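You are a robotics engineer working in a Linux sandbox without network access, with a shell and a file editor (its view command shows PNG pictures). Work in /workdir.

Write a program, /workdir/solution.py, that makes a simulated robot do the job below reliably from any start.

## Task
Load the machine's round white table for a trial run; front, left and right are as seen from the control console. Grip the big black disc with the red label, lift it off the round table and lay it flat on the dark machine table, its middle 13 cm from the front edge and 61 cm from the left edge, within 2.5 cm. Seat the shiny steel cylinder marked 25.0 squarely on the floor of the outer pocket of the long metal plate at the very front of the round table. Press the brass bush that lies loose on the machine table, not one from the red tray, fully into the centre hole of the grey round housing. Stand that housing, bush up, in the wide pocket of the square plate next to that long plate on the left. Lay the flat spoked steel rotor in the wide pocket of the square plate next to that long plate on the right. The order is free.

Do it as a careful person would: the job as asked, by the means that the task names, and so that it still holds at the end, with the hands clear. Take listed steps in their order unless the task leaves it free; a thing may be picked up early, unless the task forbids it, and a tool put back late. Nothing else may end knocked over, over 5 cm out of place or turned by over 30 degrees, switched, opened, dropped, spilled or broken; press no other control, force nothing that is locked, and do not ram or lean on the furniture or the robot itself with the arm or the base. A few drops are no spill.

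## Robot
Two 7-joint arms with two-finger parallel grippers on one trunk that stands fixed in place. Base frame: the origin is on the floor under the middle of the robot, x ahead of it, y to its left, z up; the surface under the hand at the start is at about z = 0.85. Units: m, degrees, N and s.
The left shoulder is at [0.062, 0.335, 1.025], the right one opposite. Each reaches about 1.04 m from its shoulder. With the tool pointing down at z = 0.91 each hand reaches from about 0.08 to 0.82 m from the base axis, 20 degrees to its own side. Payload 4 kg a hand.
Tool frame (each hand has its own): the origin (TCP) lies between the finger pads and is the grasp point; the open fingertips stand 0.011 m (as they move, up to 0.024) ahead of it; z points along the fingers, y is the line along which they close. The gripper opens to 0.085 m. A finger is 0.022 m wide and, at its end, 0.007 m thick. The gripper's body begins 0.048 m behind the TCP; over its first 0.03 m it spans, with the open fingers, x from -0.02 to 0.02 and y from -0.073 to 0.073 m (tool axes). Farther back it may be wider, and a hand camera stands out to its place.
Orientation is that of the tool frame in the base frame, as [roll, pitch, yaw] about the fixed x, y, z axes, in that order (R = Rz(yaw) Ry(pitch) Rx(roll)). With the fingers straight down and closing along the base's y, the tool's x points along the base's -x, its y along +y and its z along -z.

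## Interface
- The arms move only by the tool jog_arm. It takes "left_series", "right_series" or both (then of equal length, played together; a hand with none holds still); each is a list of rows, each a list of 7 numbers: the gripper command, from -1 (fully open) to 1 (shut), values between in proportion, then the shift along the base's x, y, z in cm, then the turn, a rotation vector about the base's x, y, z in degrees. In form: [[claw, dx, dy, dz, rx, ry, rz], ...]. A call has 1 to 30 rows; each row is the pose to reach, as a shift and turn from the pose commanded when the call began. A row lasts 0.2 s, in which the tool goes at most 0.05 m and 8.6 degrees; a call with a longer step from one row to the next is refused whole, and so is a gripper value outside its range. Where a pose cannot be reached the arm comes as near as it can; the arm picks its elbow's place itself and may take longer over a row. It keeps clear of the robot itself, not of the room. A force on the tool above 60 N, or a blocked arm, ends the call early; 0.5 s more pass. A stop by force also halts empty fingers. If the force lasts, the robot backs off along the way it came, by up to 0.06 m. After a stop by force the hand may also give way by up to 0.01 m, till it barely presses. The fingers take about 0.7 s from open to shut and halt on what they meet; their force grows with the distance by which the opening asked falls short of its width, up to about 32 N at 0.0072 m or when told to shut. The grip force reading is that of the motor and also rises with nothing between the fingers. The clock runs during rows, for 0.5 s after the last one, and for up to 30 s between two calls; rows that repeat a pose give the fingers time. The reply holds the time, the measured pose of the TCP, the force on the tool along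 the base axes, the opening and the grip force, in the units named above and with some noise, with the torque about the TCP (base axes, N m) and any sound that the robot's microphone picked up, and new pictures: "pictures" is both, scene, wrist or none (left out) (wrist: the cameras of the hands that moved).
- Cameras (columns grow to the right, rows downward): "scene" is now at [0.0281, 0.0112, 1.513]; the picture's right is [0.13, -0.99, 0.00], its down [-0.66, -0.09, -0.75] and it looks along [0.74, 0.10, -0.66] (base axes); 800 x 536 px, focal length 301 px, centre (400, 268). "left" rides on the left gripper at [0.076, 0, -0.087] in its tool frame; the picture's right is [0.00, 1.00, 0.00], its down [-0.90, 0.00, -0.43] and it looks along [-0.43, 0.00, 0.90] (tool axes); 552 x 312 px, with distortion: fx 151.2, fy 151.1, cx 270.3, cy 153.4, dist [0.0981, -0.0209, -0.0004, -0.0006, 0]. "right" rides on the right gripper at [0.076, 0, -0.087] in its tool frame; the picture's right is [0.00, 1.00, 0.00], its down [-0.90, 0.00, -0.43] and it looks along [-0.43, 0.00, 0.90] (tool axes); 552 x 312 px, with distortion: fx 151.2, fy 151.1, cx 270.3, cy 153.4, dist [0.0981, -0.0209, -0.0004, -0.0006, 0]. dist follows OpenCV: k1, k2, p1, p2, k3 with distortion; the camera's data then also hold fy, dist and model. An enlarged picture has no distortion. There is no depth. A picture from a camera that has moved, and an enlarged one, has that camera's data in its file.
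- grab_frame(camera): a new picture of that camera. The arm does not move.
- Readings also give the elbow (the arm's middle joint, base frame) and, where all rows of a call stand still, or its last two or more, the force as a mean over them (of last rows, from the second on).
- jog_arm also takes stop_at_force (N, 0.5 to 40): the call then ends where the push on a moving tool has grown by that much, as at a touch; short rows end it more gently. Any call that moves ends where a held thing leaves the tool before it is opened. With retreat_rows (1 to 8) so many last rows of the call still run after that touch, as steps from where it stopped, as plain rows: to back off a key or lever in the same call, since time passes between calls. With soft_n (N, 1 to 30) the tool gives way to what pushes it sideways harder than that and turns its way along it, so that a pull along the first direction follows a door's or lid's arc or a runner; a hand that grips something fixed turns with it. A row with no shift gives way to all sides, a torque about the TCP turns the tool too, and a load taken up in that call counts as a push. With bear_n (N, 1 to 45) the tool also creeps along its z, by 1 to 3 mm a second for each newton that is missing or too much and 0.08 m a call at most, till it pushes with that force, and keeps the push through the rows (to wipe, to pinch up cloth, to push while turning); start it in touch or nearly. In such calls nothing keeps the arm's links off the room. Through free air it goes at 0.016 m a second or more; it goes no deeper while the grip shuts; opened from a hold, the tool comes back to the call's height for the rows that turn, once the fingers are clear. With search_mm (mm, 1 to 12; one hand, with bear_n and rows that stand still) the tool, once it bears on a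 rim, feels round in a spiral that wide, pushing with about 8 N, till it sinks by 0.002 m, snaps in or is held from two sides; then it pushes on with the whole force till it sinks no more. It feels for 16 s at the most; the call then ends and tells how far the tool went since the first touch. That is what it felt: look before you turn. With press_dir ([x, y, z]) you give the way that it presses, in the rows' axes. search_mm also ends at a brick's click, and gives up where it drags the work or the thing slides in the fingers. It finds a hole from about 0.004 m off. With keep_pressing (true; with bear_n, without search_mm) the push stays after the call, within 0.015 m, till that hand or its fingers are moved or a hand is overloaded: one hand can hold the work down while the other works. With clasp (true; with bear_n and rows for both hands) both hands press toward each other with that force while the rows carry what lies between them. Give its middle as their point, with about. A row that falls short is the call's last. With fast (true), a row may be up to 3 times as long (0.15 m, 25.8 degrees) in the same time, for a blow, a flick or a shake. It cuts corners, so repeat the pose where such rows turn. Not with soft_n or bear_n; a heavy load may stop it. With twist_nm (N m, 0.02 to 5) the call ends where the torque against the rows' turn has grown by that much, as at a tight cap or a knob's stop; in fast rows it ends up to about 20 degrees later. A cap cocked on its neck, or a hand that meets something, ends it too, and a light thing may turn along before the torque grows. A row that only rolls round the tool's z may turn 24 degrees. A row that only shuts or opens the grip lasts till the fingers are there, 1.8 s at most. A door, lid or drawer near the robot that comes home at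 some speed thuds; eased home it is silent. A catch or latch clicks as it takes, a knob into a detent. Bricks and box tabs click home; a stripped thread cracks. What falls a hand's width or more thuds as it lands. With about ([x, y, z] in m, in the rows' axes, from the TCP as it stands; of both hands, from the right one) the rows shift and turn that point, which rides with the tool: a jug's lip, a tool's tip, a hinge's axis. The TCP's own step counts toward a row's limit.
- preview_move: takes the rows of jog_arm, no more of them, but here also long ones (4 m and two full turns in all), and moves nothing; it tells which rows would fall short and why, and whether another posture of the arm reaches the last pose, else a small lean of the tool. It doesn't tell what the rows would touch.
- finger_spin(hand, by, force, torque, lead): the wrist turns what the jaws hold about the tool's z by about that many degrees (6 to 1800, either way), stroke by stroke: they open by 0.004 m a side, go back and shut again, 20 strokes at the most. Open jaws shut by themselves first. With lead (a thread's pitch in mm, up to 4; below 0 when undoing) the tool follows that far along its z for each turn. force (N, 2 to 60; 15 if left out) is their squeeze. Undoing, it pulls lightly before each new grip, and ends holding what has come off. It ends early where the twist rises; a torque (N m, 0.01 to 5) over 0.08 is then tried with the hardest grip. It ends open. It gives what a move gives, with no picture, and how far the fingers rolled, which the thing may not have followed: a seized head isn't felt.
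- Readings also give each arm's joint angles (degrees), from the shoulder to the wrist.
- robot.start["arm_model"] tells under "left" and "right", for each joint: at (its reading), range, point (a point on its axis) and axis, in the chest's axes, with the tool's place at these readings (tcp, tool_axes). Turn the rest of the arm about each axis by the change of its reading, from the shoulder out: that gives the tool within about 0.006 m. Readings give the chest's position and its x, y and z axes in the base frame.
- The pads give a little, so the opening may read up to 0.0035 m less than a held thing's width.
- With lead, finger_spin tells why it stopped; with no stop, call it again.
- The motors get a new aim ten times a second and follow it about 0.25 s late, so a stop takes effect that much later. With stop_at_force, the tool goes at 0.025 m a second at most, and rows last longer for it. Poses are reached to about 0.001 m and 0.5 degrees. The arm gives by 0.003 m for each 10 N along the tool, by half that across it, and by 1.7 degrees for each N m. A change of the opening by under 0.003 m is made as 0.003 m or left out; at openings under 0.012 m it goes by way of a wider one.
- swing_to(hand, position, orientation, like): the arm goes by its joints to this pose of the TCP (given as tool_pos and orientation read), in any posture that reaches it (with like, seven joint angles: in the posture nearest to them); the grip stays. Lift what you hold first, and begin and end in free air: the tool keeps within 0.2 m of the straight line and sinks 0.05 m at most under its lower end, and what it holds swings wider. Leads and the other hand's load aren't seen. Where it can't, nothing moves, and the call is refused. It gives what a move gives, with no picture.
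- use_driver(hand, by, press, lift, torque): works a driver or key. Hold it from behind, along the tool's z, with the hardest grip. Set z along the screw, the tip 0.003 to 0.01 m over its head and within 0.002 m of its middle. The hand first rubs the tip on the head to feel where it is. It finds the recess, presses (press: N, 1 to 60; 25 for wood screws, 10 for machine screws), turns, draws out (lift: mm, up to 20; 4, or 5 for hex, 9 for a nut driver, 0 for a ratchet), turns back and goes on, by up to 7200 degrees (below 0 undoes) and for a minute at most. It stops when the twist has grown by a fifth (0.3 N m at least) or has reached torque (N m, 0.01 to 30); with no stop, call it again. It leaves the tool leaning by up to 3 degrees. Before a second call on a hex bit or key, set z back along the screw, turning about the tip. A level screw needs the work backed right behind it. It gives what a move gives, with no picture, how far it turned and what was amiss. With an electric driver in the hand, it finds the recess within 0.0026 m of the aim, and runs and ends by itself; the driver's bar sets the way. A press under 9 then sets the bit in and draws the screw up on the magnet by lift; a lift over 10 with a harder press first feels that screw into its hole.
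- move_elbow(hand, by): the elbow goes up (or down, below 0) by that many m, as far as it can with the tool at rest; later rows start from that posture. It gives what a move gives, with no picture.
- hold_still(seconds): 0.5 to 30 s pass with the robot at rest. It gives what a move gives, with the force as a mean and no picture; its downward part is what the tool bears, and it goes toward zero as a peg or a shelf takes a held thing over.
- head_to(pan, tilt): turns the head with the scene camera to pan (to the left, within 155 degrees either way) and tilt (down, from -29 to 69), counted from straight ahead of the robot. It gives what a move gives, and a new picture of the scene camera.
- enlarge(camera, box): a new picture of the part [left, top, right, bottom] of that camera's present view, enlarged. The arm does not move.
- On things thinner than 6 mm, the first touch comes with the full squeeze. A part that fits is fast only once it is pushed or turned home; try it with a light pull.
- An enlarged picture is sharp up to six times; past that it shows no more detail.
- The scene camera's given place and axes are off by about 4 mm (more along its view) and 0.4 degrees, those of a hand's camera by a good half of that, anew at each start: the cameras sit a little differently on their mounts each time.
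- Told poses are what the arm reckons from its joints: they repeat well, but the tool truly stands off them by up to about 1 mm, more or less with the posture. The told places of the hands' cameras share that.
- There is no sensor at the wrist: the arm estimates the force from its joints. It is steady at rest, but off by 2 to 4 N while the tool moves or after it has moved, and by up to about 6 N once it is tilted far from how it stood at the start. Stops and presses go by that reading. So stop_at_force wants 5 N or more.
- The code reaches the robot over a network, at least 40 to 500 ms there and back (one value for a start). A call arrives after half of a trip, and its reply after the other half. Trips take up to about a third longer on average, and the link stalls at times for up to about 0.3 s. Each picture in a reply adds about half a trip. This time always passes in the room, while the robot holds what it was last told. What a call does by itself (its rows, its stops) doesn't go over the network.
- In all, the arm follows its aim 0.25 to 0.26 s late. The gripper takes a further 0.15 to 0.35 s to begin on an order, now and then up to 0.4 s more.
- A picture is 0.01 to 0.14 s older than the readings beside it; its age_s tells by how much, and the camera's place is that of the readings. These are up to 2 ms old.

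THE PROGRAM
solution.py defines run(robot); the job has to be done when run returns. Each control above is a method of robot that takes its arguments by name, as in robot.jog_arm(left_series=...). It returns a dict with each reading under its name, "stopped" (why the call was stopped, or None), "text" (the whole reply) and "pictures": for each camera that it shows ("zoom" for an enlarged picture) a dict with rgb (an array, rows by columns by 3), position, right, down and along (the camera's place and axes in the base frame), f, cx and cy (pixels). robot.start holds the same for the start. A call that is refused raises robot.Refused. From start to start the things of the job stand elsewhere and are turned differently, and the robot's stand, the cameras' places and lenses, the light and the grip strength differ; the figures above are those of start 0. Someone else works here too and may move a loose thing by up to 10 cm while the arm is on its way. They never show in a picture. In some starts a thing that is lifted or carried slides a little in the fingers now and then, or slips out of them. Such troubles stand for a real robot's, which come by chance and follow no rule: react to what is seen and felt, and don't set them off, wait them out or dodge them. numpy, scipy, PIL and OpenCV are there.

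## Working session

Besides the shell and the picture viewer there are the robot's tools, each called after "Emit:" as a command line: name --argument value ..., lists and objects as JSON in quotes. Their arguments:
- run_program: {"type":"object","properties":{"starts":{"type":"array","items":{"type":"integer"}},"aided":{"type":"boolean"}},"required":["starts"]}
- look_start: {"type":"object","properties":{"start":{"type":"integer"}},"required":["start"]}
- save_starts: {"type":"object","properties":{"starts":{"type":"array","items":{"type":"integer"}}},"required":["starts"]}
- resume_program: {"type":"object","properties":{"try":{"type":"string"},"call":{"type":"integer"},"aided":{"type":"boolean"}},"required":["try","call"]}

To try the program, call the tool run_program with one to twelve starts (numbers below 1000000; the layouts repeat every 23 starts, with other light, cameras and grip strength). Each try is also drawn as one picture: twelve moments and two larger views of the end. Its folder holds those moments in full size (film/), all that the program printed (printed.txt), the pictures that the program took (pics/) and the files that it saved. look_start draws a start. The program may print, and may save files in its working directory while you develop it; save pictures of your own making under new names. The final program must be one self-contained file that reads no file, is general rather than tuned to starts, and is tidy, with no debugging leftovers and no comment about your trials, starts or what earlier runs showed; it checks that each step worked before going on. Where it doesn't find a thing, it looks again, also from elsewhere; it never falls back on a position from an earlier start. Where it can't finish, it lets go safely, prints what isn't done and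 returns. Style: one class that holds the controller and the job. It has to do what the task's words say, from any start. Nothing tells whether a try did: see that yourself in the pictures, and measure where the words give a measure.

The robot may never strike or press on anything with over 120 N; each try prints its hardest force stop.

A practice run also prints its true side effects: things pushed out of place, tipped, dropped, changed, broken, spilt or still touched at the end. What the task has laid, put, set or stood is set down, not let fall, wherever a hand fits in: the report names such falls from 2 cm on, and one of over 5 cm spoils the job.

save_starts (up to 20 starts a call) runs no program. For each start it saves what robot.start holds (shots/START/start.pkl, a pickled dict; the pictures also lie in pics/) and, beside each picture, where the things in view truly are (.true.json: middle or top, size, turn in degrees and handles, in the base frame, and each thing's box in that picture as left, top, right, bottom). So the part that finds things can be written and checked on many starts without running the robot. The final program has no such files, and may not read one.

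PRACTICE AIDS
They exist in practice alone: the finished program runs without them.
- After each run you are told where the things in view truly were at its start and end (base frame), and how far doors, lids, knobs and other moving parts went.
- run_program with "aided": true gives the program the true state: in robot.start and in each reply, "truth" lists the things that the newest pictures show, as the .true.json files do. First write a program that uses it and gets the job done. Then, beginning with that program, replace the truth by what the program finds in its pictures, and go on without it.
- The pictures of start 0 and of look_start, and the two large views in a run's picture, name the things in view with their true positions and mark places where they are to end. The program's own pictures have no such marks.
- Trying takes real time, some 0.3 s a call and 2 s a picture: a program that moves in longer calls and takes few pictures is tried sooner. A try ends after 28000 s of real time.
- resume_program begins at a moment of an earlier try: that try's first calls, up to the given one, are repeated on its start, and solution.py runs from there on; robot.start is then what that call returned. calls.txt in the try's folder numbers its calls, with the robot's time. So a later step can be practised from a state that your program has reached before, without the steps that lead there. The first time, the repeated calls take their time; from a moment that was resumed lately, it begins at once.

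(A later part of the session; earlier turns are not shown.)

```bash
cd /workdir && sed -n 1,470p dev/p2_job.py
```

```text
# The machine, measured from the middle of its round table: x to the back, y to the left.
TABLE_Z = 0.85
ROUND_TABLE_Z = 0.925
PLATE_Z = 0.9387
PIN_TOP_Z = 0.966
CONSOLE_Z = 0.905
CONSOLE_TOP_Z = 0.918
BUTTON_TOP_Z = 0.945
FRONT_X, LEFT_Y = -0.732, 0.87
CONSOLE_X = -0.467
LANE_Y = (-0.12, 0.16)  # the stretch of the console without buttons; the scrap hole lies to its left
DISC_FROM_FRONT, DISC_FROM_LEFT = 0.13, 0.61

# Where each part goes: the pocket's model, the middle of its floor, how far off that the part
# may be seen when it is in, and the hand's headings at which the fingers pass between the pins.
POCKETS = {
    "cylinder": dict(model="outer pocket", floor=(-0.268, 0.0, 0.930), play=0.006, headings=(52, -22)),
    "bushed housing": dict(model="wide pocket", floor=(-0.24, 0.1385, 0.929), play=0.010, headings=(-30, 60)),
    "rotor": dict(model="wide pocket", floor=(-0.24, -0.1385, 0.929), play=0.007, headings=(30, -60)),
}

# Outer radius, height, width between the fingers and the fingertips' height over the foot,
# all in mm, and the ring score that the part usually has.
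PARTS = {
    "disc": dict(radius=90, height=56, width=22, tips=46.7, score=0.65),
    "cylinder": dict(radius=24, height=25, width=48, tips=11, score=0.95),
    "rotor": dict(radius=27, height=12, width=54, tips=1.5, score=0.7),
    "bush": dict(radius=10.5, height=13, width=21, tips=5, score=0.95),
    "housing": dict(radius=24, height=30, width=48, tips=11, score=0.8),
    "bushed housing": dict(radius=24, height=30, width=48, tips=11, score=0.8),
}
HOUSING_TOP = 0.0225
BUSH_HOME = 0.029  # the top of the bush over the housing's foot, when it is fully in

HANDS = ("left", "right")
SIDE = {"left": 1, "right": -1}
SHOULDER = {hand: np.array([0.06, 0.33 * SIDE[hand], 1.025]) for hand in HANDS}
PARKING = {hand: np.array([0.35, 0.60 * SIDE[hand], 1.12]) for hand in HANDS}
POSTURE = [-10, 13, 42, 80, 5, 88, 40]  # joint angles at the parking place, the elbow a little inward
WRIST_TO_TCP = 0.31
STRETCH = (0.265, 0.712)  # from shoulder to wrist, well within the elbow's range
CAMERA_MOUNT = np.array([0.076, 0.0, -0.087])
CAMERA_AXES = np.array([[0.0, 1.0, 0.0], [-0.903, 0.0, -0.43], [-0.43, 0.0, 0.903]]).T
LEANS = range(12, 37, 4)  # a leaning hand reaches farther
OPEN = 0.085
FINGER_LENGTH = 0.024
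SEEN = 0.5  # the least ring score that counts as a find
ATTEMPTS = 10


def attitude(heading, lean):
    """Tool axes: fingers down and leaning toward the heading, camera on that side."""
    return Rotation.from_euler("ZY", [heading, -lean], degrees=True).as_matrix() @ np.diag([1.0, -1.0, -1.0])


def step_to(pose, position, axes):
    """The shift in cm and the turn that lead from a position and tool axes to a pose."""
    turn = Rotation.from_matrix(attitude(*pose[3:]) @ axes.T)
    return np.array([*100 * (pose[:3] - position), *turn.as_rotvec(degrees=True)])


def wrist_from_shoulder(hand, position, heading, lean):
    return position - WRIST_TO_TCP * attitude(heading, lean)[:, 2] - SHOULDER[hand]


def in_reach(hand, position, heading, lean):
    """Whether the elbow stays within its range and the forearm clear of the head."""
    wrist = wrist_from_shoulder(hand, position, heading, lean)
    return STRETCH[0] <= np.linalg.norm(wrist) <= STRETCH[1] and (wrist[0] > 0.09 or SIDE[hand] * wrist[1] > -0.18)


def raised_to_reach(hand, position, heading, lean):
    """Close to its shoulder the arm cannot fold enough to reach low down."""
    while np.linalg.norm(wrist_from_shoulder(hand, position, heading, lean)) < STRETCH[0]:
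        position = position + 2 * MM * UP
    return position


def fingertip(width, lean):
    """How far ahead of the TCP a round part is best held, and how far below it the fingers end."""
    length = FINGER_LENGTH - 0.057 * (0.996 - np.sqrt(1 - (width / 0.114 - 0.093) ** 2))
    sin, cos = np.sin(np.radians(lean)), np.cos(np.radians(lean))
    return length * sin - np.clip(lean / 3, -5, 5) * MM, length * cos + 8.5 * MM * abs(sin)


def grasp_point(kind, foot, heading, lean):
    ahead, below = fingertip(PARTS[kind]["width"] * MM, lean)
    return foot - ahead * heading_vector(heading) + (PARTS[kind]["tips"] * MM + below) * UP


def can_grasp(hand, kind, foot, heading, lean):
    low = grasp_point(kind, foot, heading, lean)
    return all(in_reach(hand, low + lift * UP, heading, lean) for lift in (0, 0.05))


def pivot_pose(kind, middle, heading, lean, ground=TABLE_Z):
    """The pose in which the fingertips hold a part by its middle, as far as the ground lets them."""
    width = PARTS[kind]["width"] * MM
    x, y, z = middle - attitude(heading, lean) @ [-MM, 0, fingertip(width, 0)[1] - 5 * MM]
    return np.array([x, y, max(z, ground + MM + fingertip(width, lean)[1]), heading, lean])


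class Loader:
    """Drives the two arms through the job. A step that goes wrong raises RuntimeError."""

    def __init__(self, robot):
        self.robot = robot
        self.readings = robot.start
        self.aim = {hand: self.measured(hand) for hand in HANDS}
        self.claw = {hand: -1.0 for hand in HANDS}
        self.mount_error = {}
        self.scene = None
        self.middle = None
        self.facing = 0.0
        self.goals = {}
        self.places = {}
        self.held = None
        self.carrier = None
        self.hang = 0.0
        self.origin = None
        self.tidy_view = None
        self.mishaps = 0

    # ---- Moving ----

    def tcp(self, hand):
        return np.array(self.readings[hand + "_tool_pos"])

    def axes(self, hand):
        return Rotation.from_euler("xyz", self.readings[hand + "_orientation"], degrees=True).as_matrix()

    def measured(self, hand):
        """The pose as x, y, z, heading and lean."""
        axes = self.axes(hand)
        return np.array([*self.tcp(hand), bearing([-axes[1, 1], axes[0, 1]]), bearing([-axes[2, 2], axes[2, 0]])])

    def play(self, hand, steps, **options):
        rows = [[float(self.claw[hand]), *step.tolist()] for step in steps]
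        self.readings = self.robot.jog_arm(**{hand + "_series": rows}, **options)
        return self.readings["stopped"]

    def arrives(self, hand, pose, free):
        """Whether the tool comes to rest at a pose. In free air, a small miss is made good."""
        for share in (0, 1) if free else (0,):
            miss = step_to(pose, self.tcp(hand), self.axes(hand))
            shift, turn = np.linalg.norm(miss.reshape(2, 3), axis=1)
            if (shift > 0.22 or turn > 1) and shift < 2.5 and turn < 8:
                self.play(hand, [share * miss] * 2)
        return np.linalg.norm(self.tcp(hand) - pose[:3]) < 5 * MM

    def jog(self, hand, poses, free=False, **options):
        """Plays the poses as rows and returns why the arm stopped, or None."""
        for first in range(0, len(poses), 30):
            start, batch = self.aim[hand], poses[first:first + 30]
            stopped = self.play(hand, [step_to(pose, start[:3], attitude(*start[3:])) for pose in batch], **options)
            if not stopped and "bear_n" not in options and not self.arrives(hand, batch[-1], free):
                stopped = "it fell short"
            self.aim[hand] = self.measured(hand) if stopped or "bear_n" in options else batch[-1]
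            if hand == self.carrier and not self.grips(hand, self.held):
                kind = self.held
                self.release()
                raise RuntimeError(f"the {kind} slipped out of the fingers")
            if stopped:
                return stopped
        return None

    def line(self, start, end, step):
        count = max(np.linalg.norm((end - start)[:3]) / step, np.linalg.norm((end - start)[3:]) / 5.8, 1)
        return list(np.linspace(start, end, int(np.ceil(count)) + 1)[1:])

    def follow(self, hand, poses):
        """Plays poses that lead through free air."""
        stopped = self.jog(hand, poses + poses[-1:], free=True)
        if stopped:
            raise RuntimeError(f"the {hand} arm did not get there: {stopped}")

    def move(self, hand, position, step=0.02):
        self.follow(hand, self.line(self.aim[hand], np.array([*position, *self.aim[hand][3:]]), step))

    def rise(self, hand, by, step=0.01):
        """Goes straight up; a tool that was pressing on something needs a second go."""
        end = self.aim[hand] + [0, 0, by, 0, 0]
        if self.jog(hand, self.line(self.aim[hand], end, step) + [end], free=True):
            self.move(hand, end[:3], step)

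    def lower(self, hand, z, step=0.002, force=8):
        """Goes straight down to z, or to a touch, which it reports."""
        end = self.aim[hand].copy()
        end[2] = z
        stopped = self.jog(hand, self.line(self.aim[hand], end, step), stop_at_force=force)
        if stopped and apart(self.tcp(hand), end) < 3 * MM:
            end[2] = self.tcp(hand)[2]
            self.aim[hand] = end
        return stopped is not None

    def set_fingers(self, hand, width):
        claw = 1 - 2 * min(width, OPEN) / OPEN
        if claw != self.claw[hand]:
            self.claw[hand] = claw
            self.jog(hand, [self.aim[hand]] * 3)

    def grips(self, hand, kind):
        return -4 < self.readings[hand + "_width"] / MM - PARTS[kind]["width"] < 2

    def route(self, hand, position, heading, lean):
        """Poses that lead to a pose or above it, over everything on the way and round the arm's own shoulder."""
        stops = [self.aim[hand], np.array([*position, heading, lean])]
        loaded = hand == self.carrier
        if loaded and self.before_console(stops[0]) != self.before_console(stops[1]):
            stops.insert(1, np.array([*self.crossing(*stops), *(stops[0][3:] + stops[1][3:]) / 2]))
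        stops = [stop * [1, 1, 0, 1, 1] for stop in stops]
        step = 0.02 if loaded else 0.045
        route = [stops[0]] + [pose for a, b in zip(stops, stops[1:]) for pose in self.line(a, b, 0.9 * step)]
        berth = min(0.28, *(apart(stop, SHOULDER[hand]) for stop in stops))
        for pose in route:
            pose[:2] += (pose[:2] - SHOULDER[hand][:2]) * max(0, berth / apart(pose, SHOULDER[hand]) - 1)
            pose[2] = self.clear_height(hand, pose)
            pose[:3] = raised_to_reach(hand, pose[:3], *pose[3:])
        if not loaded:
            route[0][2] = max(route[0][2], self.aim[hand][2])
        route[-1][2] = max(route[-1][2], position[2])
        slope = 0.8 if loaded else 0.3
        heights = [max(other[2] - slope * apart(pose, other) for other in route) for pose in route]
        poses = [self.aim[hand]]
        for pose, z in zip(route + route[-1:], heights + [route[-1][2]]):
            poses += self.line(poses[-1], np.array([*at_height(pose, z), *pose[3:]]), step)
        return poses[1:]

    def travel(self, hand, position, heading, lean):
        self.follow(hand, self.route(hand, position, heading, lean))
        if self.winding(hand) > 160 and not self.before_console(position):
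            raise RuntimeError(f"the {hand} arm has wound up to its limit")
        if position[2] < self.aim[hand][2] - MM and self.lower(hand, position[2], step=0.005, force=10):
            raise RuntimeError(f"something is in the way of the {hand} hand")

    def unwind(self, hand):
        """Swings to the parking place and into its posture."""
        self.readings = self.robot.swing_to(hand=hand, position=PARKING[hand].tolist(),
                                            orientation=[180, 0, 0], like=POSTURE)
        self.aim[hand] = self.measured(hand)

    def winding(self, hand):
        """The largest angle among the arm's twisting joints."""
        return max(abs(angle) for angle in self.readings[hand + "_joint angles"][0:5:2])

    def park(self, hand):
        """Takes an empty hand out of the way and undoes any drift of the arm's posture."""
        away = np.linalg.norm(self.tcp(hand) - PARKING[hand]) > 0.02
        stopped = away and self.jog(hand, self.route(hand, PARKING[hand], 0, 0), free=True)
        if stopped:
            self.rise(hand, max(0.0, PARKING[hand][2] - self.tcp(hand)[2]), step=0.03)
        if stopped or max(abs(np.subtract(self.readings[hand + "_joint angles"], POSTURE)[:3])) > 20:
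            self.unwind(hand)

    def clear_hands(self):
        for hand in HANDS:
            self.park(hand)

    def take_over(self, hand):
        """Gives one empty hand the room, a good posture and a calibrated camera."""
        self.park("left" if hand == "right" else "right")
        if hand not in self.mount_error:
            self.calibrate(hand)
        if self.winding(hand) > 100:
            self.park(hand)

    # ---- The machine ----

    def from_machine(self, x, y, z):
        return at_height(self.middle + x * heading_vector(self.facing) + y * heading_vector(self.facing + 90), z)

    def to_machine(self, point):
        offset = at_height(point, 0) - at_height(self.middle, 0)
        return np.array([offset @ heading_vector(self.facing), offset @ heading_vector(self.facing + 90)])

    def before_console(self, point):
        return self.to_machine(point)[0] < CONSOLE_X + 0.015

    def ground_under(self, point, kind=None):
        if kind == "bush" and "housing" in self.places and apart(point, self.places["housing"]) < 0.024:
            return at_height(point, TABLE_Z + HOUSING_TOP)
        return at_height(point, PLATE_Z if apart(point, self.middle) < 0.35 else TABLE_Z)

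    def may_lean(self, kind):
        """Whether a part lies beyond the flat of the machine table, or by the rim of the scrap hole."""
        x, y = self.to_machine(self.places[kind])
        return x > CONSOLE_X - (PARTS[kind]["radius"] * MM + 0.02) * (y > LANE_Y[1])

    def skyline(self, point, radius):
        """The height of the highest thing within radius of a place."""
        x, y = self.to_machine(point)
        tops = [TABLE_Z + 0.02]
        if x + radius > CONSOLE_X:
            tops.append(CONSOLE_TOP_Z if y - radius > -0.44 else BUTTON_TOP_Z)
        if np.hypot(x, y) - radius < 0.35:
            tops.append(PIN_TOP_Z)
        return max(tops + [foot[2] + PARTS[kind]["height"] * MM for kind, foot in self.places.items()
                           if apart(point, foot) < radius + PARTS[kind]["radius"] * MM])

    def clear_height(self, hand, point):
        """How high the TCP has to be for the fingers and their load to pass a place."""
        if hand == self.carrier:
            return self.skyline(point, PARTS[self.held]["radius"] * MM + 0.025) + self.hang + 0.013
        return self.skyline(point, 0.08) + 0.046

    def room_at(self, point, kind):
        """The level distance from a place to the console and to all parts but one."""
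        gaps = [apart(point, foot) - PARTS[other]["radius"] * MM
                for other, foot in self.places.items() if other != kind]
        if point[2] < TABLE_Z + 0.03:
            gaps.append(CONSOLE_X + 0.01 - self.to_machine(point)[0])
        return min(gaps + [1.0])

    def finger_room(self, kind, foot, heading):
        """The room left beside the fingers when they stand round a part."""
        half = PARTS[kind]["width"] * MM / 2
        return min(self.room_at(foot + along * heading_vector(heading) + across * heading_vector(heading + side), kind)
                   for along in (-0.02, 0, 0.012) for side in (-90, 90) for across in (half, half + 0.02))

    def crossing(self, start, end):
        """Where a load best crosses the console: by a short way, and not above buttons or other parts."""
        def cost(gate):
            way = np.linspace(at_height(start if self.before_console(start) else end, gate[2]), gate, 20)
            overlap = PARTS[self.held]["radius"] * MM + 0.01 - min(self.room_at(point, self.held) for point in way)
            return apart(start, gate) + apart(gate, end) + 5 * max(0, overlap)

        return min((self.from_machine(CONSOLE_X, y, CONSOLE_TOP_Z) for y in np.linspace(*LANE_Y, 15)), key=cost)

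    def free_spot(self, kind, near, room=0.065):
        """The nearest place on the machine table with that much room all round."""
        spots = [self.from_machine(x, y, TABLE_Z) for x in FRONT_X + np.array([0.13, 0.16, 0.19])
                 for y in np.arange(-0.5, 0.55, 0.02)]
        spots = [spot for spot in spots if apart(spot, self.goals["disc"]) > 0.16]
        return min(spots, key=lambda spot: apart(spot, near) + 50 * max(0, room - self.room_at(spot, kind)))

    # ---- Looking ----

    def view_of(self, picture, camera=None):
        left, _, right = np.linalg.svd(np.column_stack([picture[key] for key in ("right", "down", "along")]))
        view = dict(picture, position=np.array(picture["position"]), axes=left @ right)
        return remounted(view, self.mount_error.get(camera, np.zeros(6)))

    def turn_head(self, pan, tilt):
        self.scene = self.view_of(self.robot.head_to(pan=pan, tilt=tilt)["pictures"]["scene"])

    def zoom(self, camera, point, radius):
        """An enlarged picture of everything within radius of a point."""
        view = self.scene
        if camera in HANDS:
            axes = self.axes(camera)
            view = dict(self.robot.start["pictures"][camera], axes=axes @ CAMERA_AXES,
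                        position=self.tcp(camera) + axes @ CAMERA_MOUNT)
        size = np.array(view["rgb"].shape[1::-1])
        share = 2 * radius * view["f"] / np.linalg.norm(point - view["position"]) / size[1]
        half = np.clip(share, 1 / 6, 0.9) * size / 2
        centre = np.clip(project(view, point), half, size - half)
        box = [int(round(value)) for value in (*(centre - half), *(centre + half))]
        return self.view_of(self.robot.enlarge(camera=camera, box=box)["pictures"]["zoom"], camera)

    def hover(self, hand, point, distance=0.16, turn=0, lean=18, slant=0):
        """Puts the hand's camera over a point; with slant, it looks back at it by that angle."""
        wish = np.array([np.clip(bearing(point - SHOULDER[hand]), -65, 65) + turn, lean])
        changes = [(heading, lean) for heading in range(-60, 61, 10) for lean in range(-18, 28, 3)]
        for change in sorted(changes, key=lambda change: abs(change[0]) + 3 * abs(change[1])):
            heading, lean = wish + change
            camera = point + distance * (UP + np.tan(np.radians(slant)) * heading_vector(heading))
            position = raised_to_reach(hand, camera - attitude(heading, lean) @ CAMERA_MOUNT, heading, lean)
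            position[2] = max(position[2], self.clear_height(hand, position))
            if in_reach(hand, position, heading, lean):
                return self.travel(hand, position, heading, lean)
        raise RuntimeError(f"the {hand} hand cannot look that far")

    def find_machine(self):
        """Finds the round table, and which way the machine faces from its long edges."""
        for hand in HANDS:
            self.unwind(hand)
        for pan, tilt in ((-8, 48), (20, 42), (-35, 42)):
            self.turn_head(pan, tilt)
            middle, score = search(self.scene, "round table", at_height(0.95 * heading_vector(pan), ROUND_TABLE_Z),
                                   0.4, 5 * MM, np.arange(-16, 17, 8) * MM)
            if score > 0.4:
                break
        else:
            raise RuntimeError("the round table is not to be seen")
        self.middle = middle
        self.facing = max(np.arange(-25, 25, 0.25), key=lambda facing: sum(
            edge_scores(self.scene, at_height(middle + x * heading_vector(facing), TABLE_Z),
                        facing, 1.0, 0.04, 3 * MM)[1].max() for x in (FRONT_X, CONSOLE_X)))

    def survey(self, *wanted):
        """Finds the wanted parts, and again those on the machine table, roughly with the scene camera."""
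        kinds = {kind for kind, foot in self.places.items() if self.before_console(foot)} | set(wanted)
        self.clear_hands()
        finds = []
        for x, y, z in [(-0.6, 0.25, TABLE_Z), (-0.6, -0.12, TABLE_Z), (-0.6, -0.5, TABLE_Z), (-0.2, 0, PLATE_Z)]:
            centre = self.from_machine(x, y, z)
            view = self.zoom("scene", centre, 0.18)
            for kind in kinds if z == TABLE_Z else kinds & {"disc"}:
                foot, score = search(view, kind, centre, (0.145, 0.22), (2 if kind == "disc" else 1) * MM)
                finds.append((score / PARTS[kind]["score"], kind, foot))
        seen = {}
        for likeness, kind, foot in sorted(finds, key=lambda find: -find[0]):
            taken = any(apart(foot, place) < PARTS[other]["radius"] * MM for other, place in seen.items())
            if likeness > 0.75 and kind not in seen and not taken:
                seen[kind] = foot
        self.places.update({kind: foot for kind, foot in seen.items()
                            if kind not in self.places or apart(foot, self.places[kind]) > 0.018})

    def view_round_table(self):
        self.clear_hands()
        return self.zoom("scene", self.from_machine(-0.28, 0, PLATE_Z), 0.17)

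    def shows_at_goal(self, kind):
        """Whether the scene camera shows a part where it is to end."""
        goal = self.goals[kind]
        view = self.zoom("scene", goal, PARTS[kind]["radius"] * MM + 0.06)
        return search(view, kind, goal, 0.015, (2 if kind == "disc" else 1) * MM)[1] > 0.5 * PARTS[kind]["score"]

    def sight(self, hand, kind, guess, span, least=0.35):
        """Finds a thing near a place from where the hand is now; None if it is not there."""
        model = "knob" if kind == "disc" else kind
        radius = max(ring[0] for ring in RINGS[model]) * MM
        view = self.zoom(hand, guess + RINGS[model][0][1] * MM * UP, radius + span)
        foot, score = measure(view, model, guess, span)
        return foot if score > least else None

    def inspect(self, hand, kind, guess, least=SEEN):
        """Looks straight down on a place and returns where the part's foot is, or None."""
        self.set_fingers(hand, OPEN)
        for _ in range(3):
            self.hover(hand, guess + RINGS[kind][0][1] * MM * UP)
            foot = self.sight(hand, kind, guess, 0.03, least)
            if foot is None or apart(foot, guess) < 0.015:
                return foot
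            guess = foot
        return None

    def scan(self, hand, kind, centre):
        """Yields likely places of a part in a wide view from above; after a mishap it may lie any way up."""
        def plausible(foot):
            allowed = self.before_console(foot) or centre[2] > TABLE_Z + 0.03
            return allowed and self.room_at(at_height(foot, PLATE_Z), kind) > 0

        top = centre + RINGS[kind][0][1] * MM * UP
        self.set_fingers(hand, OPEN)
        self.hover(hand, top, 0.23)
        view = self.zoom(hand, top, 0.13 + PARTS[kind]["radius"] * MM)
        if kind == "disc":
            foot, score = search(view, kind, centre, 0.12, 1.5 * MM, np.arange(-4, 33, 4) * MM)
        else:
            foot, score = search(view, kind, centre, 0.12, MM)
        if score > (0.28 if kind == "disc" and self.before_console(foot) else 0.35) and plausible(foot):
            yield foot
        if self.mishaps and kind in SHAPES:
            tiles = level_grid(at_height(centre, TABLE_Z), (1, 1), 0.08).reshape(-1, 3)
            poses = [best_pose(view, kind, tile, 0.04, MM) for tile in tiles]
            for score, middle, _, _ in sorted(poses, key=lambda pose: -pose[0]):
                if score > 0.38 and self.before_console(middle) and plausible(middle):
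                    yield at_height(middle, TABLE_Z)

    def guesses(self, hand, kind):
        """Yields places for a part, looking farther afield for each."""
        if kind in self.places:
            if kind != "disc":
                yield self.places[kind]
            yield from self.scan(hand, kind, self.ground_under(self.places[kind]))
        if kind == "bush":
            yield self.places["housing"]
```

```bash
cd /workdir && sed -n 470,940p dev/p2_job.py
```

```text
            yield self.places["housing"]
        self.survey(kind)
        if kind in self.places:
            yield self.places[kind]
        for x, y in [(-0.6, 0), (-0.6, -0.2), (-0.6, 0.2), (-0.6, -0.4), (-0.6, 0.4), (-0.6, -0.6), (-0.25, 0)]:
            centre = self.ground_under(self.from_machine(x, y, 0))
            if apart(centre, SHOULDER[hand]) < 0.8:
                yield from self.scan(hand, kind, centre)

    def locate(self, hand, kind):
        """Finds a part closely, wherever it has got to. After a mishap it is first stood up if need be."""
        for guess in self.guesses(hand, kind):
            if self.mishaps and kind in SHAPES and self.before_console(guess):
                guess = self.set_upright(hand, kind, guess)
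            foot = self.inspect(hand, kind, guess)
            if foot is not None:
                self.places[kind] = foot
                return foot
        raise RuntimeError(f"the {kind} is not to be found")

    def calibrate(self, hand):
        """Measures how a hand's camera sits on its mount, from several views of the housing's hole."""
        hole = RINGS["housing"][0]
        foot = self.locate(hand, "housing")
        top = foot + hole[1] * MM * UP
        views, edges = [], []
        for turn, lean, slant, distance in [(0, 18, 0, 0.28), (70, 18, 0, 0.145), (70, -5, 32, 0.135),
                                            (0, 30, -15, 0.16), (-70, 18, 0, 0.145), (-70, -5, 32, 0.135)]:
            self.hover(hand, top, distance, -SIDE[hand] * turn, lean, slant)
            view = self.zoom(hand, top, 0.03)
            seen, score = search(view, "housing", foot, 0.015, 0.5 * MM, (-4 * MM, 0, 4 * MM))
            if score < SEEN:
                raise RuntimeError("the housing is no longer in its place")
            views.append(view)
            edges.append(ring_edges(view, hole, fit_foot(view, "housing", seen), UP, 0.8 * MM))
        error, foot, misfit = fit_mount(views, edges, hole, foot)
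        if misfit > 0.6:
            raise RuntimeError("the views of the housing do not agree")
        self.mount_error[hand] = error
        self.places["housing"] = at_height(foot, TABLE_Z)

    # ---- Handling ----

    def plan_grasp(self, kind, foot, goal, goal_headings, leans):
        """Chooses hand, lean and the headings for picking and placing: in reach, with room for the fingers."""
        plans = []
        for hand in HANDS:
            for lean in leans:
                ends = [heading for heading in goal_headings if can_grasp(hand, kind, goal, heading, lean)]
                for heading in range(-100, 101, 10):
                    if not ends or not can_grasp(hand, kind, foot, heading, lean):
                        continue
                    end = min(ends, key=lambda option: abs(option - heading))
                    room = self.finger_room(kind, foot, heading)
                    cost = (lean + 0.05 * abs(end - heading) + 0.05 * abs(heading) + 3000 * max(0, 0.008 - room)
                            + 6 * (hand == "left"))
                    plans.append((cost, hand, lean, heading, end))
        if not plans:
            raise RuntimeError(f"the {kind} is out of reach")
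        return min(plans)[1:]

    def pick(self, kind, goal, goal_headings, leans=LEANS):
        """Grips a part and lifts it. Returns the hand, and its heading and lean for the goal."""
        if kind not in self.places:
            self.survey(kind)
        hand, looker = self.plan_grasp(kind, self.places.get(kind, goal), goal, goal_headings, leans)[0], None
        for _ in HANDS:
            if hand != looker:
                looker = hand
                self.take_over(hand)
                if apart(self.places.get(kind, goal), SHOULDER[hand]) < 0.45:
                    self.park(hand)
                foot = self.locate(hand, kind)
                hand, lean, heading, end = self.plan_grasp(kind, foot, goal, goal_headings, leans)
        self.take_over(hand)
        part = PARTS[kind]
        grasp = grasp_point(kind, foot, heading, lean)
        self.set_fingers(hand, (part["width"] + 14) * MM)
        self.travel(hand, grasp + (part["height"] - part["tips"] + 10) * MM * UP, heading, lean)
        seen = self.sight(hand, kind, foot, 0.01)
        if seen is None or apart(seen, foot) > 5 * MM:
            raise RuntimeError(f"the {kind} is no longer in its place")
        # The disc's knob is so low that the fingertips have to feel their way down to the disc.
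        leeway = 0.007 if kind == "disc" else 0
        if self.lower(hand, grasp[2] - 2 * leeway, step=0.0025):
            if self.tcp(hand)[2] > grasp[2] + max(leeway, 0.004):
                raise RuntimeError(f"the fingers met something above the {kind}")
            self.rise(hand, MM)
        self.grip(hand, kind, foot)
        if kind == "disc":
            self.hang = grasp[2] - foot[2]
        self.rise(hand, 0.012, step=0.004)
        return hand, end, lean

    def grip(self, hand, kind, foot):
        self.set_fingers(hand, 0)
        if not self.grips(hand, kind):
            self.set_fingers(hand, (PARTS[kind]["width"] + 14) * MM)
            raise RuntimeError(f"the fingers missed the {kind}")
        self.held, self.carrier = kind, hand
        self.hang = self.tcp(hand)[2] - foot[2]
        self.origin = (foot, *self.aim[hand][3:])
        self.places.pop(kind, None)

    def let_go(self):
        hand, kind = self.carrier, self.held
        self.held = self.carrier = None
        self.places[kind] = self.ground_under(self.tcp(hand))
        self.set_fingers(hand, (PARTS[kind]["width"] + 9) * MM)

    def release(self):
        """Opens the fingers a little and takes them up off the part."""
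        hand = self.carrier
        self.let_go()
        self.rise(hand, 0.035)

    def set_down(self, goal, heading, lean):
        """Carries the held part to a place on the machine table and lowers it until it rests there."""
        hand, kind = self.carrier, self.held
        seat = at_height(grasp_point(kind, goal, heading, lean), goal[2] + self.hang)
        self.travel(hand, at_height(seat, self.clear_height(hand, seat)), heading, lean)
        if not self.lower(hand, seat[2] + 0.012, step=0.004, force=10):
            self.lower(hand, seat[2] - 0.025, step=0.0015, force=10)

    def shift_aside(self, kind):
        """Stands a part on a clear, flat place of the machine table."""
        spot = self.free_spot(kind, self.places[kind])
        _, heading, lean = self.pick(kind, spot, range(-60, 61, 20))
        self.set_down(spot, heading, lean)
        self.release()

    def tilt_hand(self, hand, kind, middle, lean):
        heading, start = self.aim[hand][3:]
        self.follow(hand, [pivot_pose(kind, middle, heading, angle) for angle in np.linspace(start, lean, 25)])

    def straddle(self, hand, kind, middle, heading, lean, ground):
        """Lowers the open fingers on both sides of a part's middle, or until they touch something."""
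        low = pivot_pose(kind, middle, heading, lean, ground)
        self.set_fingers(hand, (PARTS[kind]["width"] + 14) * MM)
        self.travel(hand, at_height(low, max(low[2] + 0.04, self.clear_height(hand, low))), heading, lean)
        if self.lower(hand, low[2], step=0.0025):
            self.rise(hand, MM)

    def fetch_back(self, kind):
        """Looks for a part that has fallen on the round table or the console, and puts it on the machine table."""
        place, share = change(self.tidy_view, self.view_round_table(), self.from_machine(-0.27, 0, ROUND_TABLE_Z),
                              (70, 130), 2 * MM)
        if share < 0.5:
            return
        on_round_table = apart(place, self.middle) < 0.365
        grounds = (ROUND_TABLE_Z, PLATE_Z) if on_round_table else (CONSOLE_Z,)
        spot = self.free_spot(kind, place, 0.09)
        hand = self.plan_grasp(kind, place, spot, [0], LEANS)[0]
        self.take_over(hand)
        self.set_fingers(hand, OPEN)
        for _ in range(2):
            self.hover(hand, place)
            view = self.zoom(hand, place, 0.07)
            score, place, tilt, azimuth = max((measure_pose(view, kind, at_height(place, z)) for z in grounds),
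                                              key=lambda pose: pose[0])
        if score < 0.4 or not (on_round_table or LANE_Y[0] < self.to_machine(place)[1]):
            return
        # Pins and plates may be in the fingers' way, so each attempt comes from another side.
        wish = azimuth if tilt == 90 else POCKETS[kind]["headings"][0] + 70 * (self.mishaps - 1)
        foot = at_height(place, grounds[0])
        _, lean, heading = min((abs((heading - wish + 90) % 180 - 90) + lean, lean, heading)
                               for heading in range(-100, 101, 5) for lean in LEANS
                               if can_grasp(hand, kind, foot, heading, lean) and can_grasp(hand, kind, spot, 0, lean))
        self.straddle(hand, kind, place - 0.01 * UP, heading, lean, foot[2])
        self.grip(hand, kind, foot)
        self.rise(hand, 0.012, step=0.004)
        self.set_down(spot, 0, lean)
        self.release()

    def stand_up(self, hand, kind, middle, tilt, azimuth):
        """Takes an overturned part to a clear place and turns it upright, by a right angle per grip at most."""
        foot, heading, lean = self.ground_under(middle, kind), (azimuth + 90) % 180 - 90, 10
        turns = [-tilt if heading_vector(heading) @ heading_vector(azimuth) > 0 else tilt]
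        if tilt == 180:
            turns = [90, 90]
            heading = max(sorted(range(-90, 90, 10), key=abs),
                          key=lambda heading: min(0.015, self.finger_room(kind, foot, heading)))
        self.straddle(hand, kind, middle, heading, lean, foot[2])
        for turn in [0] + turns:
            if turn:
                self.tilt_hand(hand, kind, middle, lean + turn / 2)
            self.grip(hand, kind, foot)
            in_hand = (middle - self.tcp(hand)) @ attitude(*self.aim[hand][3:])
            self.rise(hand, 0.012, step=0.004)
            if turn:
                self.tilt_hand(hand, kind, foot + (PARTS[kind]["radius"] + 12) * MM * UP, lean - turn / 2)
                self.lower(hand, pivot_pose(kind, foot, *self.aim[hand][3:])[2], step=0.0015)
            else:
                self.set_down(self.free_spot(kind, SHOULDER[hand], 0.11), 90 * SIDE[hand], lean)
            middle = self.tcp(hand) + attitude(*self.aim[hand][3:]) @ in_hand
            foot = at_height(middle, TABLE_Z)
            self.let_go()
        self.rise(hand, 0.035)
        self.park(hand)
        return foot

    def set_upright(self, hand, kind, guess):
        """Looks how a part lies near a place and turns it until it stands upright. Returns its likely place."""
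        for _ in range(4):
            guess = self.ground_under(guess, kind)
            self.set_fingers(hand, OPEN)
            self.hover(hand, guess + 0.02 * UP)
            score, middle, tilt, azimuth = measure_pose(self.zoom(hand, guess + 0.02 * UP, 0.06), kind, guess)
            if score < 0.48:
                break
            if apart(middle, guess) > 0.015:
                guess = middle
            elif tilt:
                guess = self.stand_up(hand, kind, middle, tilt, azimuth)
            else:
                break
        return self.ground_under(guess, kind)

    def move_over(self, point):
        """Looks where the held part sits in the fingers and shifts it straight above a point."""
        hand, kind = self.carrier, self.held
        guess = self.tcp(hand) - at_height(grasp_point(kind, np.zeros(3), *self.aim[hand][3:]), self.hang)
        foot = self.sight(hand, kind, guess, 0.01, 0.25)
        self.move(hand, at_height(self.tcp(hand) + point - (guess if foot is None else foot), self.aim[hand][2]))

    def bear(self, hand, force, seconds, **options):
        self.jog(hand, [self.aim[hand]] * round(5 * seconds), bear_n=force, press_dir=[0, 0, -1], **options)

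    def insert(self, mouth):
        """Lowers the held part into a close-fitting hole."""
        hand = self.carrier

        def depth():
            return mouth[2] + self.hang - self.tcp(hand)[2]

        for _ in range(3):
            self.move_over(mouth)
            if not self.lower(hand, mouth[2] + self.hang + 0.008, step=0.004):
                self.lower(hand, mouth[2] + self.hang - 0.014, step=0.001)
            if depth() > -MM:
                break
            # The part has slid down in the fingers, which also misleads the camera.
            self.hang -= depth()
            self.rise(hand, 0.010)
        if depth() < 3 * MM:
            self.bear(hand, 9, 1.2)
        if depth() < 3 * MM:
            self.bear(hand, 12, 0.8, search_mm=3)
        if depth() < 2 * MM:
            raise RuntimeError(f"the {self.held} does not go in")

    def feel(self, hand, point, force):
        """Presses down on a point with the shut fingertips and returns its height."""
        heading, lean = self.aim[hand][3:]
        tips = attitude(heading, lean) @ [-8.5 * MM * np.sign(round(lean / 4)), 0, FINGER_LENGTH]
        self.move(hand, point - tips + 0.008 * UP, step=0.008)
        self.lower(hand, point[2] - tips[2] - 0.02, step=0.0015, force=force)
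        return self.tcp(hand)[2] + tips[2]

    def recover(self):
        """After a mishap: puts what is held back, or failing that straight down, and takes the hands up."""
        if self.held:
            origin, self.origin = self.origin, None
            if origin:
                place, heading, lean = origin
                if self.held != "disc" and place[2] > TABLE_Z + 0.01:
                    place = self.free_spot(self.held, place)
                self.rise(self.carrier, 0.015)
                self.set_down(place, heading, lean)
            else:
                self.lower(self.carrier, TABLE_Z + self.hang)
            self.release()
        for hand in HANDS:
            if self.tcp(hand)[2] < self.clear_height(hand, self.tcp(hand)) - 5 * MM:
                self.set_fingers(hand, self.readings[hand + "_width"] + 0.008)
                self.rise(hand, 0.035)

    # ---- The job ----

    def table_edge(self, x, y, outward):
        """How far beyond a place on the machine the table's edge runs, by the left hand's camera."""
        middle = self.from_machine(x, y, TABLE_Z)
        for distance, inset in ((0.3, 0.06), (0.25, 0.10), (0.35, 0.03)):
            self.hover("left", middle - inset * heading_vector(self.facing + outward), distance, lean=12)
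            shift = first_edge(self.zoom("left", middle, 0.09), middle, self.facing + outward)
            if shift is not None:
                return shift
        raise RuntimeError("the edge of the machine table is not to be seen")

    def look_round(self):
        self.survey("disc", "cylinder", "rotor", "bush", "housing")
        self.take_over("left")
        left = self.table_edge(FRONT_X + 0.15, LEFT_Y, 90)
        front = self.table_edge(FRONT_X, LEFT_Y - DISC_FROM_LEFT - 0.05, 180)
        self.middle = self.from_machine(-front, left, ROUND_TABLE_Z)
        self.goals["disc"] = self.from_machine(FRONT_X + DISC_FROM_FRONT, LEFT_Y - DISC_FROM_LEFT, TABLE_Z)
        for kind, pocket in POCKETS.items():
            self.goals[kind] = self.from_machine(*pocket["floor"])
        self.take_over("right")

    def seated(self, kind):
        """Whether a part, if it was last seen near its pocket, proves to sit in it."""
        floor = self.goals[kind]
        if kind not in self.places or apart(self.places[kind], floor) > 0.03:
            return False
        hand = min(HANDS, key=lambda hand: apart(self.tcp(hand), floor))
        self.take_over(hand)
        foot = self.inspect(hand, kind, floor)
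        if foot is None or apart(foot, floor) > POCKETS[kind]["play"]:
            return False
        self.places[kind] = foot
        return kind != "cylinder" or self.square_cylinder(hand)

    def square_cylinder(self, hand):
        """Presses on the cylinder all round its top; tells whether it then sits level and low."""
        top = self.goals["cylinder"] + PARTS["cylinder"]["height"] * MM * UP
        self.set_fingers(hand, 0)
        self.move(hand, top + 0.045 * UP)
        for force in (12, 20, 25):
            heights = []
            for turn in (0, 90, 180, 270):
                heights.append(self.feel(hand, top + 0.013 * heading_vector(self.aim[hand][3] + turn), force))
                self.rise(hand, 0.008)
            seated = np.ptp(heights) < 0.7 * MM and np.mean(heights) < top[2] + 4 * MM
            if seated:
                break
        self.rise(hand, 0.03)
        return seated

    def move_disc(self):
        goal = self.goals["disc"]
        self.survey("disc")
        for kind, foot in list(self.places.items()):
            if kind != "disc" and apart(foot, goal) < (110 + PARTS[kind]["radius"]) * MM:
                self.shift_aside(kind)
        hand, heading, lean = self.pick("disc", goal, range(-60, 61, 10))
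        self.set_down(goal, heading, lean)
        self.release()
        foot = self.locate(hand, "disc")
        if apart(foot, goal) > 0.012 or foot[2] > TABLE_Z + 0.01:
            raise RuntimeError("the disc does not lie flat on its place")

    def load_pocket(self, kind):
        pocket, floor = POCKETS[kind], self.goals[kind]
        if self.seated(kind):
            return
        if self.mishaps and self.tidy_view:
            self.fetch_back(kind)
        else:
            self.tidy_view = self.view_round_table()
        if kind in self.places and self.may_lean(kind):
            self.shift_aside(kind)
        hand, heading, lean = self.pick(kind, floor, np.add(pocket["headings"], self.facing))
        short = grasp_point(kind, floor - 0.055 * heading_vector(heading), heading, lean)
        self.travel(hand, at_height(short, self.clear_height(hand, short)), heading, lean)
        floor = self.sight(hand, pocket["model"], floor, 0.025)
        if floor is None:
            raise RuntimeError(f"the pocket for the {kind} is not to be seen")
        self.goals[kind] = floor
        if kind == "cylinder":
            self.insert(at_height(floor, PLATE_Z))
        else:
            # The fingers do not fit into the pocket, so they end just above the plate at the lowest.
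            self.move_over(floor)
            lowest = PLATE_Z + 0.5 * MM + fingertip(PARTS[kind]["width"] * MM, lean)[1]
            if not self.lower(hand, lowest + 0.012, step=0.004):
                self.lower(hand, lowest, step=0.0015)
        self.release()
        if not self.seated(kind):
            raise RuntimeError(f"the {kind} is not seated in its pocket")

    def bush_in_hole(self, hand):
        """Whether the bush proves to stand in the housing's hole; the two then count as one part."""
        foot = self.inspect(hand, "bushed housing", self.places["housing"], least=0.65)
        if foot is not None:
            self.places = {kind: place for kind, place in self.places.items() if kind not in ("bush", "housing")}
            self.places["bushed housing"] = foot
        return foot is not None

    def insert_bush(self):
        self.take_over("right")
        if self.mishaps:
            if self.bush_in_hole("right"):
                return
            if self.locate("right", "bush")[2] > TABLE_Z + 0.01:
                self.shift_aside("bush")
        housing = self.locate("right", "housing")
        studs = stud_bearing(self.zoom("right", housing + 0.03 * UP, 0.04), housing)
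        headings = [heading for heading in studs + np.arange(-360, 361, 15)
                    if abs(heading) <= 100 and abs((heading - studs + 90) % 180 - 90) < 20]
        hand, heading, lean = self.pick("bush", housing, headings, leans=(0, 8))
        self.travel(hand, at_height(housing, self.clear_height(hand, housing)), heading, lean)
        housing = self.sight(hand, "housing", housing, 0.01)
        if housing is None:
            raise RuntimeError("the housing is no longer in its place")
        self.insert(housing + HOUSING_TOP * UP)
        self.release()
        if not self.bush_in_hole(hand):
            raise RuntimeError("the bush is not in the housing")

    def press_bush(self):
        hand = "right"
        self.take_over(hand)
        top = self.locate(hand, "bushed housing") + BUSH_HOME * UP
        self.set_fingers(hand, 0)
        self.travel(hand, top + (FINGER_LENGTH + 0.015) * UP, self.aim[hand][3], 0)
        if abs(self.feel(hand, top, 8) - top[2] - 3 * MM) > 5 * MM:
            raise RuntimeError("the fingertips did not meet the bush")
        self.bear(hand, 38, 3)
        home = "snap" in self.readings["text"] or self.tcp(hand)[2] - FINGER_LENGTH < top[2] + 0.4 * MM
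        self.rise(hand, 0.035)
        if not home:
            raise RuntimeError("the bush did not go home")

    def look_over(self, kinds):
        """Takes the hands away and puts back any of the placed parts that has been moved since."""
        for _ in range(2):
            for kind in kinds:
                self.clear_hands()
                if self.shows_at_goal(kind):
                    continue
                if kind == "disc":
                    self.move_disc()
                else:
                    self.load_pocket(kind)

    def attempt(self, name, step, possible=True):
        """Tries a step until it works, tidying up and looking again after each mishap."""
        self.tidy_view = None
        for count in range(ATTEMPTS if possible else 0):
            self.mishaps = count
            try:
                if self.middle is not None:
                    self.recover()
                    if self.mishaps:
                        self.survey()
                step()
                return True
            except (RuntimeError, ValueError, self.robot.Refused) as trouble:
                print(f"While trying to {name}: {trouble}.")
        print(f"Not done: {name}.")
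        return False

    def work(self):
        ready = self.attempt("find the machine", self.find_machine)
        ready = self.attempt("measure the machine", self.look_round, ready)
        inserted = self.attempt("put the bush into the housing", self.insert_bush, ready)
        pressed = self.attempt("press the bush home", self.press_bush, inserted)
        placed = ["disc"] if self.attempt("lay the disc on the machine table", self.move_disc, ready) else []
        # The nearest part goes first, so that the others need not be carried over it.
        distance = {kind: apart(foot, self.middle) for kind, foot in self.places.items()}
        for kind in sorted(POCKETS, key=lambda kind: distance.get(kind, np.inf)):
            if self.attempt(f"put the {kind} into its pocket", partial(self.load_pocket, kind),
                            "disc" in placed and (pressed or kind != "bushed housing")):
                placed.insert(0, kind)
        if placed:
            self.attempt("check that all is still in place", partial(self.look_over, placed))
        if self.middle is not None:
            self.attempt("take the hands away", self.clear_hands)


def run(robot):
    Loader(robot).work()
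```

```bash
cd /workdir && cat dev/p3_debug.py dev/extra.py; cat dev/ed.py; cat dev/lg.sh; cat dev/f.py
```

```text
# ---------------- development only ----------------
import functools, traceback, time as _time
_LOG = open('log.txt', 'w')
_DEPTH = [0]
def _fmt(v):
    if isinstance(v, dict): return 'view'
    if isinstance(v, np.ndarray) and v.size > 10: return 'arr'
    if isinstance(v, np.ndarray) and v.size == 3: return '[' + ' '.join(f'{x*1000:.1f}' for x in v) + ']'
    if isinstance(v, (tuple, list, np.ndarray)): return '(' + ','.join(_fmt(x) for x in v) + ')'
    if isinstance(v, float): return f'{v:.4g}'
    return str(v)
def _log(*a): print('  ' * _DEPTH[0] + ' '.join(map(str, a)), file=_LOG, flush=True)
def _wrap(f, skip=0, enter=False):
    @functools.wraps(f)
    def g(*a, **k):
        head = f.__name__ + ' ' + ' '.join(_fmt(x) for x in a[skip:skip + 3])
        if enter: _log('>', head); _DEPTH[0] += 1
        try: r = f(*a, **k)
        except Exception as e: _log('!!', f.__name__, repr(e)); raise
        finally:
            if enter: _DEPTH[0] -= 1
        if r is not None or not enter: _log('=', head, '->', _fmt(r))
        return r
    return g
for _n in ['change', 'search', 'fit_foot', 'fit_pose', 'fit_mount', 'stud_bearing', 'first_edge', 'measure_pose']:
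    if _n in globals(): globals()[_n] = _wrap(globals()[_n], 2 if _n == 'fit_mount' else 1)
_QUIET = {'axes','play','arrives','tcp','measured','jog','line','move','rise','lower','set_fingers','grips','travel','from_machine','to_machine','ground_under','skyline','room_at','view_of','zoom','hover','__init__','work','park','take_over','turn_head','on_machine_table','follow','route','winding','bear','before_console','guesses','scan','clear_height','attempt','finger_room','may_lean','crossing','tilt_hand','grip','let_go'}
for _n, _f in list(vars(Loader).items()):
    if callable(_f) and _n not in _QUIET: setattr(Loader, _n, _wrap(_f, 1, True))
_arr = Loader.arrives
def _arrives(s, hand, pose, free):
    m = step_to(pose, s.tcp(hand), s.axes(hand)); t = s.readings['time_s']
    r = _arr(s, hand, pose, free)
    m2 = step_to(pose, s.tcp(hand), s.axes(hand))
    if s.readings['time_s'] != t: _log('MISS', free, s.held, np.round(m * [10, 10, 10, 1, 1, 1], 1), np.round(m2 * [10, 10, 10, 1, 1, 1], 1))
    return r
Loader.arrives = _arrives
class _Proxy:
    def __init__(s, r): s._r = r; s.start = r.start; s.Refused = r.Refused; s.n = 0; s.seen = {}; s.truth(r.start)
    def truth(s, r):
        for t in r.get('truth') or []:
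            if t['name'] in ('disc', 'setting master', 'tall housing', 'rotor', 'brass bush') and (t['name'] != 'brass bush' or (t['centre'][1] < .4 and t['centre'][0] < 1)):
                v = (t['centre'], t['tilt'], t['foot_top_z'])
                if s.seen.get(t['name']) != v: s.seen[t['name']] = v; _log('   TRUE', t['name'], *v)
    def __getattr__(s, name):
        def call(**k):
            r = getattr(s._r, name)(**k); s.n += 1
            h = k.get('hand') or next((h for h in HANDS if h + '_series' in k), None)
            if h and name != 'preview_move':
                opt = {a: b for a, b in k.items() if a in ('stop_at_force', 'bear_n', 'search_mm', 'soft_n')}
                _log(f'#{s.n}', name[:5], h[0], r['time_s'], _fmt(np.array(r[h + '_tool_pos'])), _fmt(r[h + '_orientation']), 'F', _fmt(r[h + '_wrist_force']), 'w', round(r[h + '_width'] * 1000, 1), 'J', _fmt([round(x) for x in r[h + '_joint angles']]), opt or '', ' | '.join(r['text'].split('head pan')[-1].split('\n')[1:])[:260])
            else: _log(f'#{s.n}', name, k.get('camera', ''))
            s.truth(r)
            return r
        return call
_run = run
def run(robot):
    t = _time.process_time()
    try: _run(_Proxy(robot))
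    except Exception: _log(traceback.format_exc()); raise
    finally: _log('cpu', _time.process_time() - t)

_mo = Loader.move_over
def _move_over(s, point):
    k = s.held; cnt = s.__dict__.setdefault('_cnt', {}); rng = s.__dict__.setdefault('_rng', np.random.default_rng(int(abs(s.middle[0]) * 1e7)))
    if k in POCKETS and cnt.get(k, 0) < 2 and s.mishaps < 3:
        cnt[k] = cnt.get(k, 0) + 1; h = s.carrier
        p = s.aim[h].copy(); p[:2] = point[:2] + rng.uniform([-0.04, -0.05], [-0.01, 0.05])
        s.jog(h, s.line(s.aim[h], p, 0.02))
        s.claw[h] = -1.0; _log('DROP', k)
        s.follow(h, [s.aim[h]] * 2)
    _mo(s, point)
Loader.move_over = _move_over
import re
class Ed:
    def __init__(s,p): s.p='/workdir/dev/'+p; s.s=open(s.p).read()
    def rep(s,a,b,cnt=1):
        assert s.s.count(a)==cnt,(a,s.s.count(a)); s.s=s.s.replace(a,b)
    def meth(s,name,new):
        m=re.search(r'    def '+name+r'\(.*?(?=\n    def |\n    # ----|\n\ndef run)',s.s,re.S)
        s.s=s.s[:m.start()]+(new.strip('\n')+'\n' if new else '')+s.s[m.end()+(0 if new else 1):]
    def fn(s,name,new):
        m=re.search(r'^def '+name+r'\(.*?(?=\n\n\n|\Z)',s.s,re.S|re.M)
        tail=s.s[m.end():]
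        s.s=s.s[:m.start()]+new.strip('\n')+(tail if tail else '\n') if new else s.s[:m.start()]+tail.lstrip('\n')
    def save(s): open(s.p,'w').write(s.s)
# usage: lg.sh RUN FROM TO  (call numbers)
sed -n "/#$2 /,/#$3 /p" /workdir/runs/$1*/log.txt | grep -v "enlarge\|= fit_foot\|> sight\|> inspect\|> locate\|> plan_grasp\|= locate\|> load_offset" | sed 's/^ *//; s/jog_a //; s/stop_at_force/saf/' | cut -c1-${4:-170}
exec(open('/workdir/dev/ds.py').read())
ns=list(map(int,sys.argv[2:]))
F=[z['file'] for z in zooms(sys.argv[1]) if z['n'] in ns]
I=[Image.open(f).convert('RGB').resize((552,312)) for f in F]
M=Image.new('RGB',(552*min(2,len(I)),312*((len(I)+1)//2)))
for i,m in enumerate(I): M.paste(m,(552*(i%2),312*(i//2)))
M.save('/workdir/dev/m.png')
```

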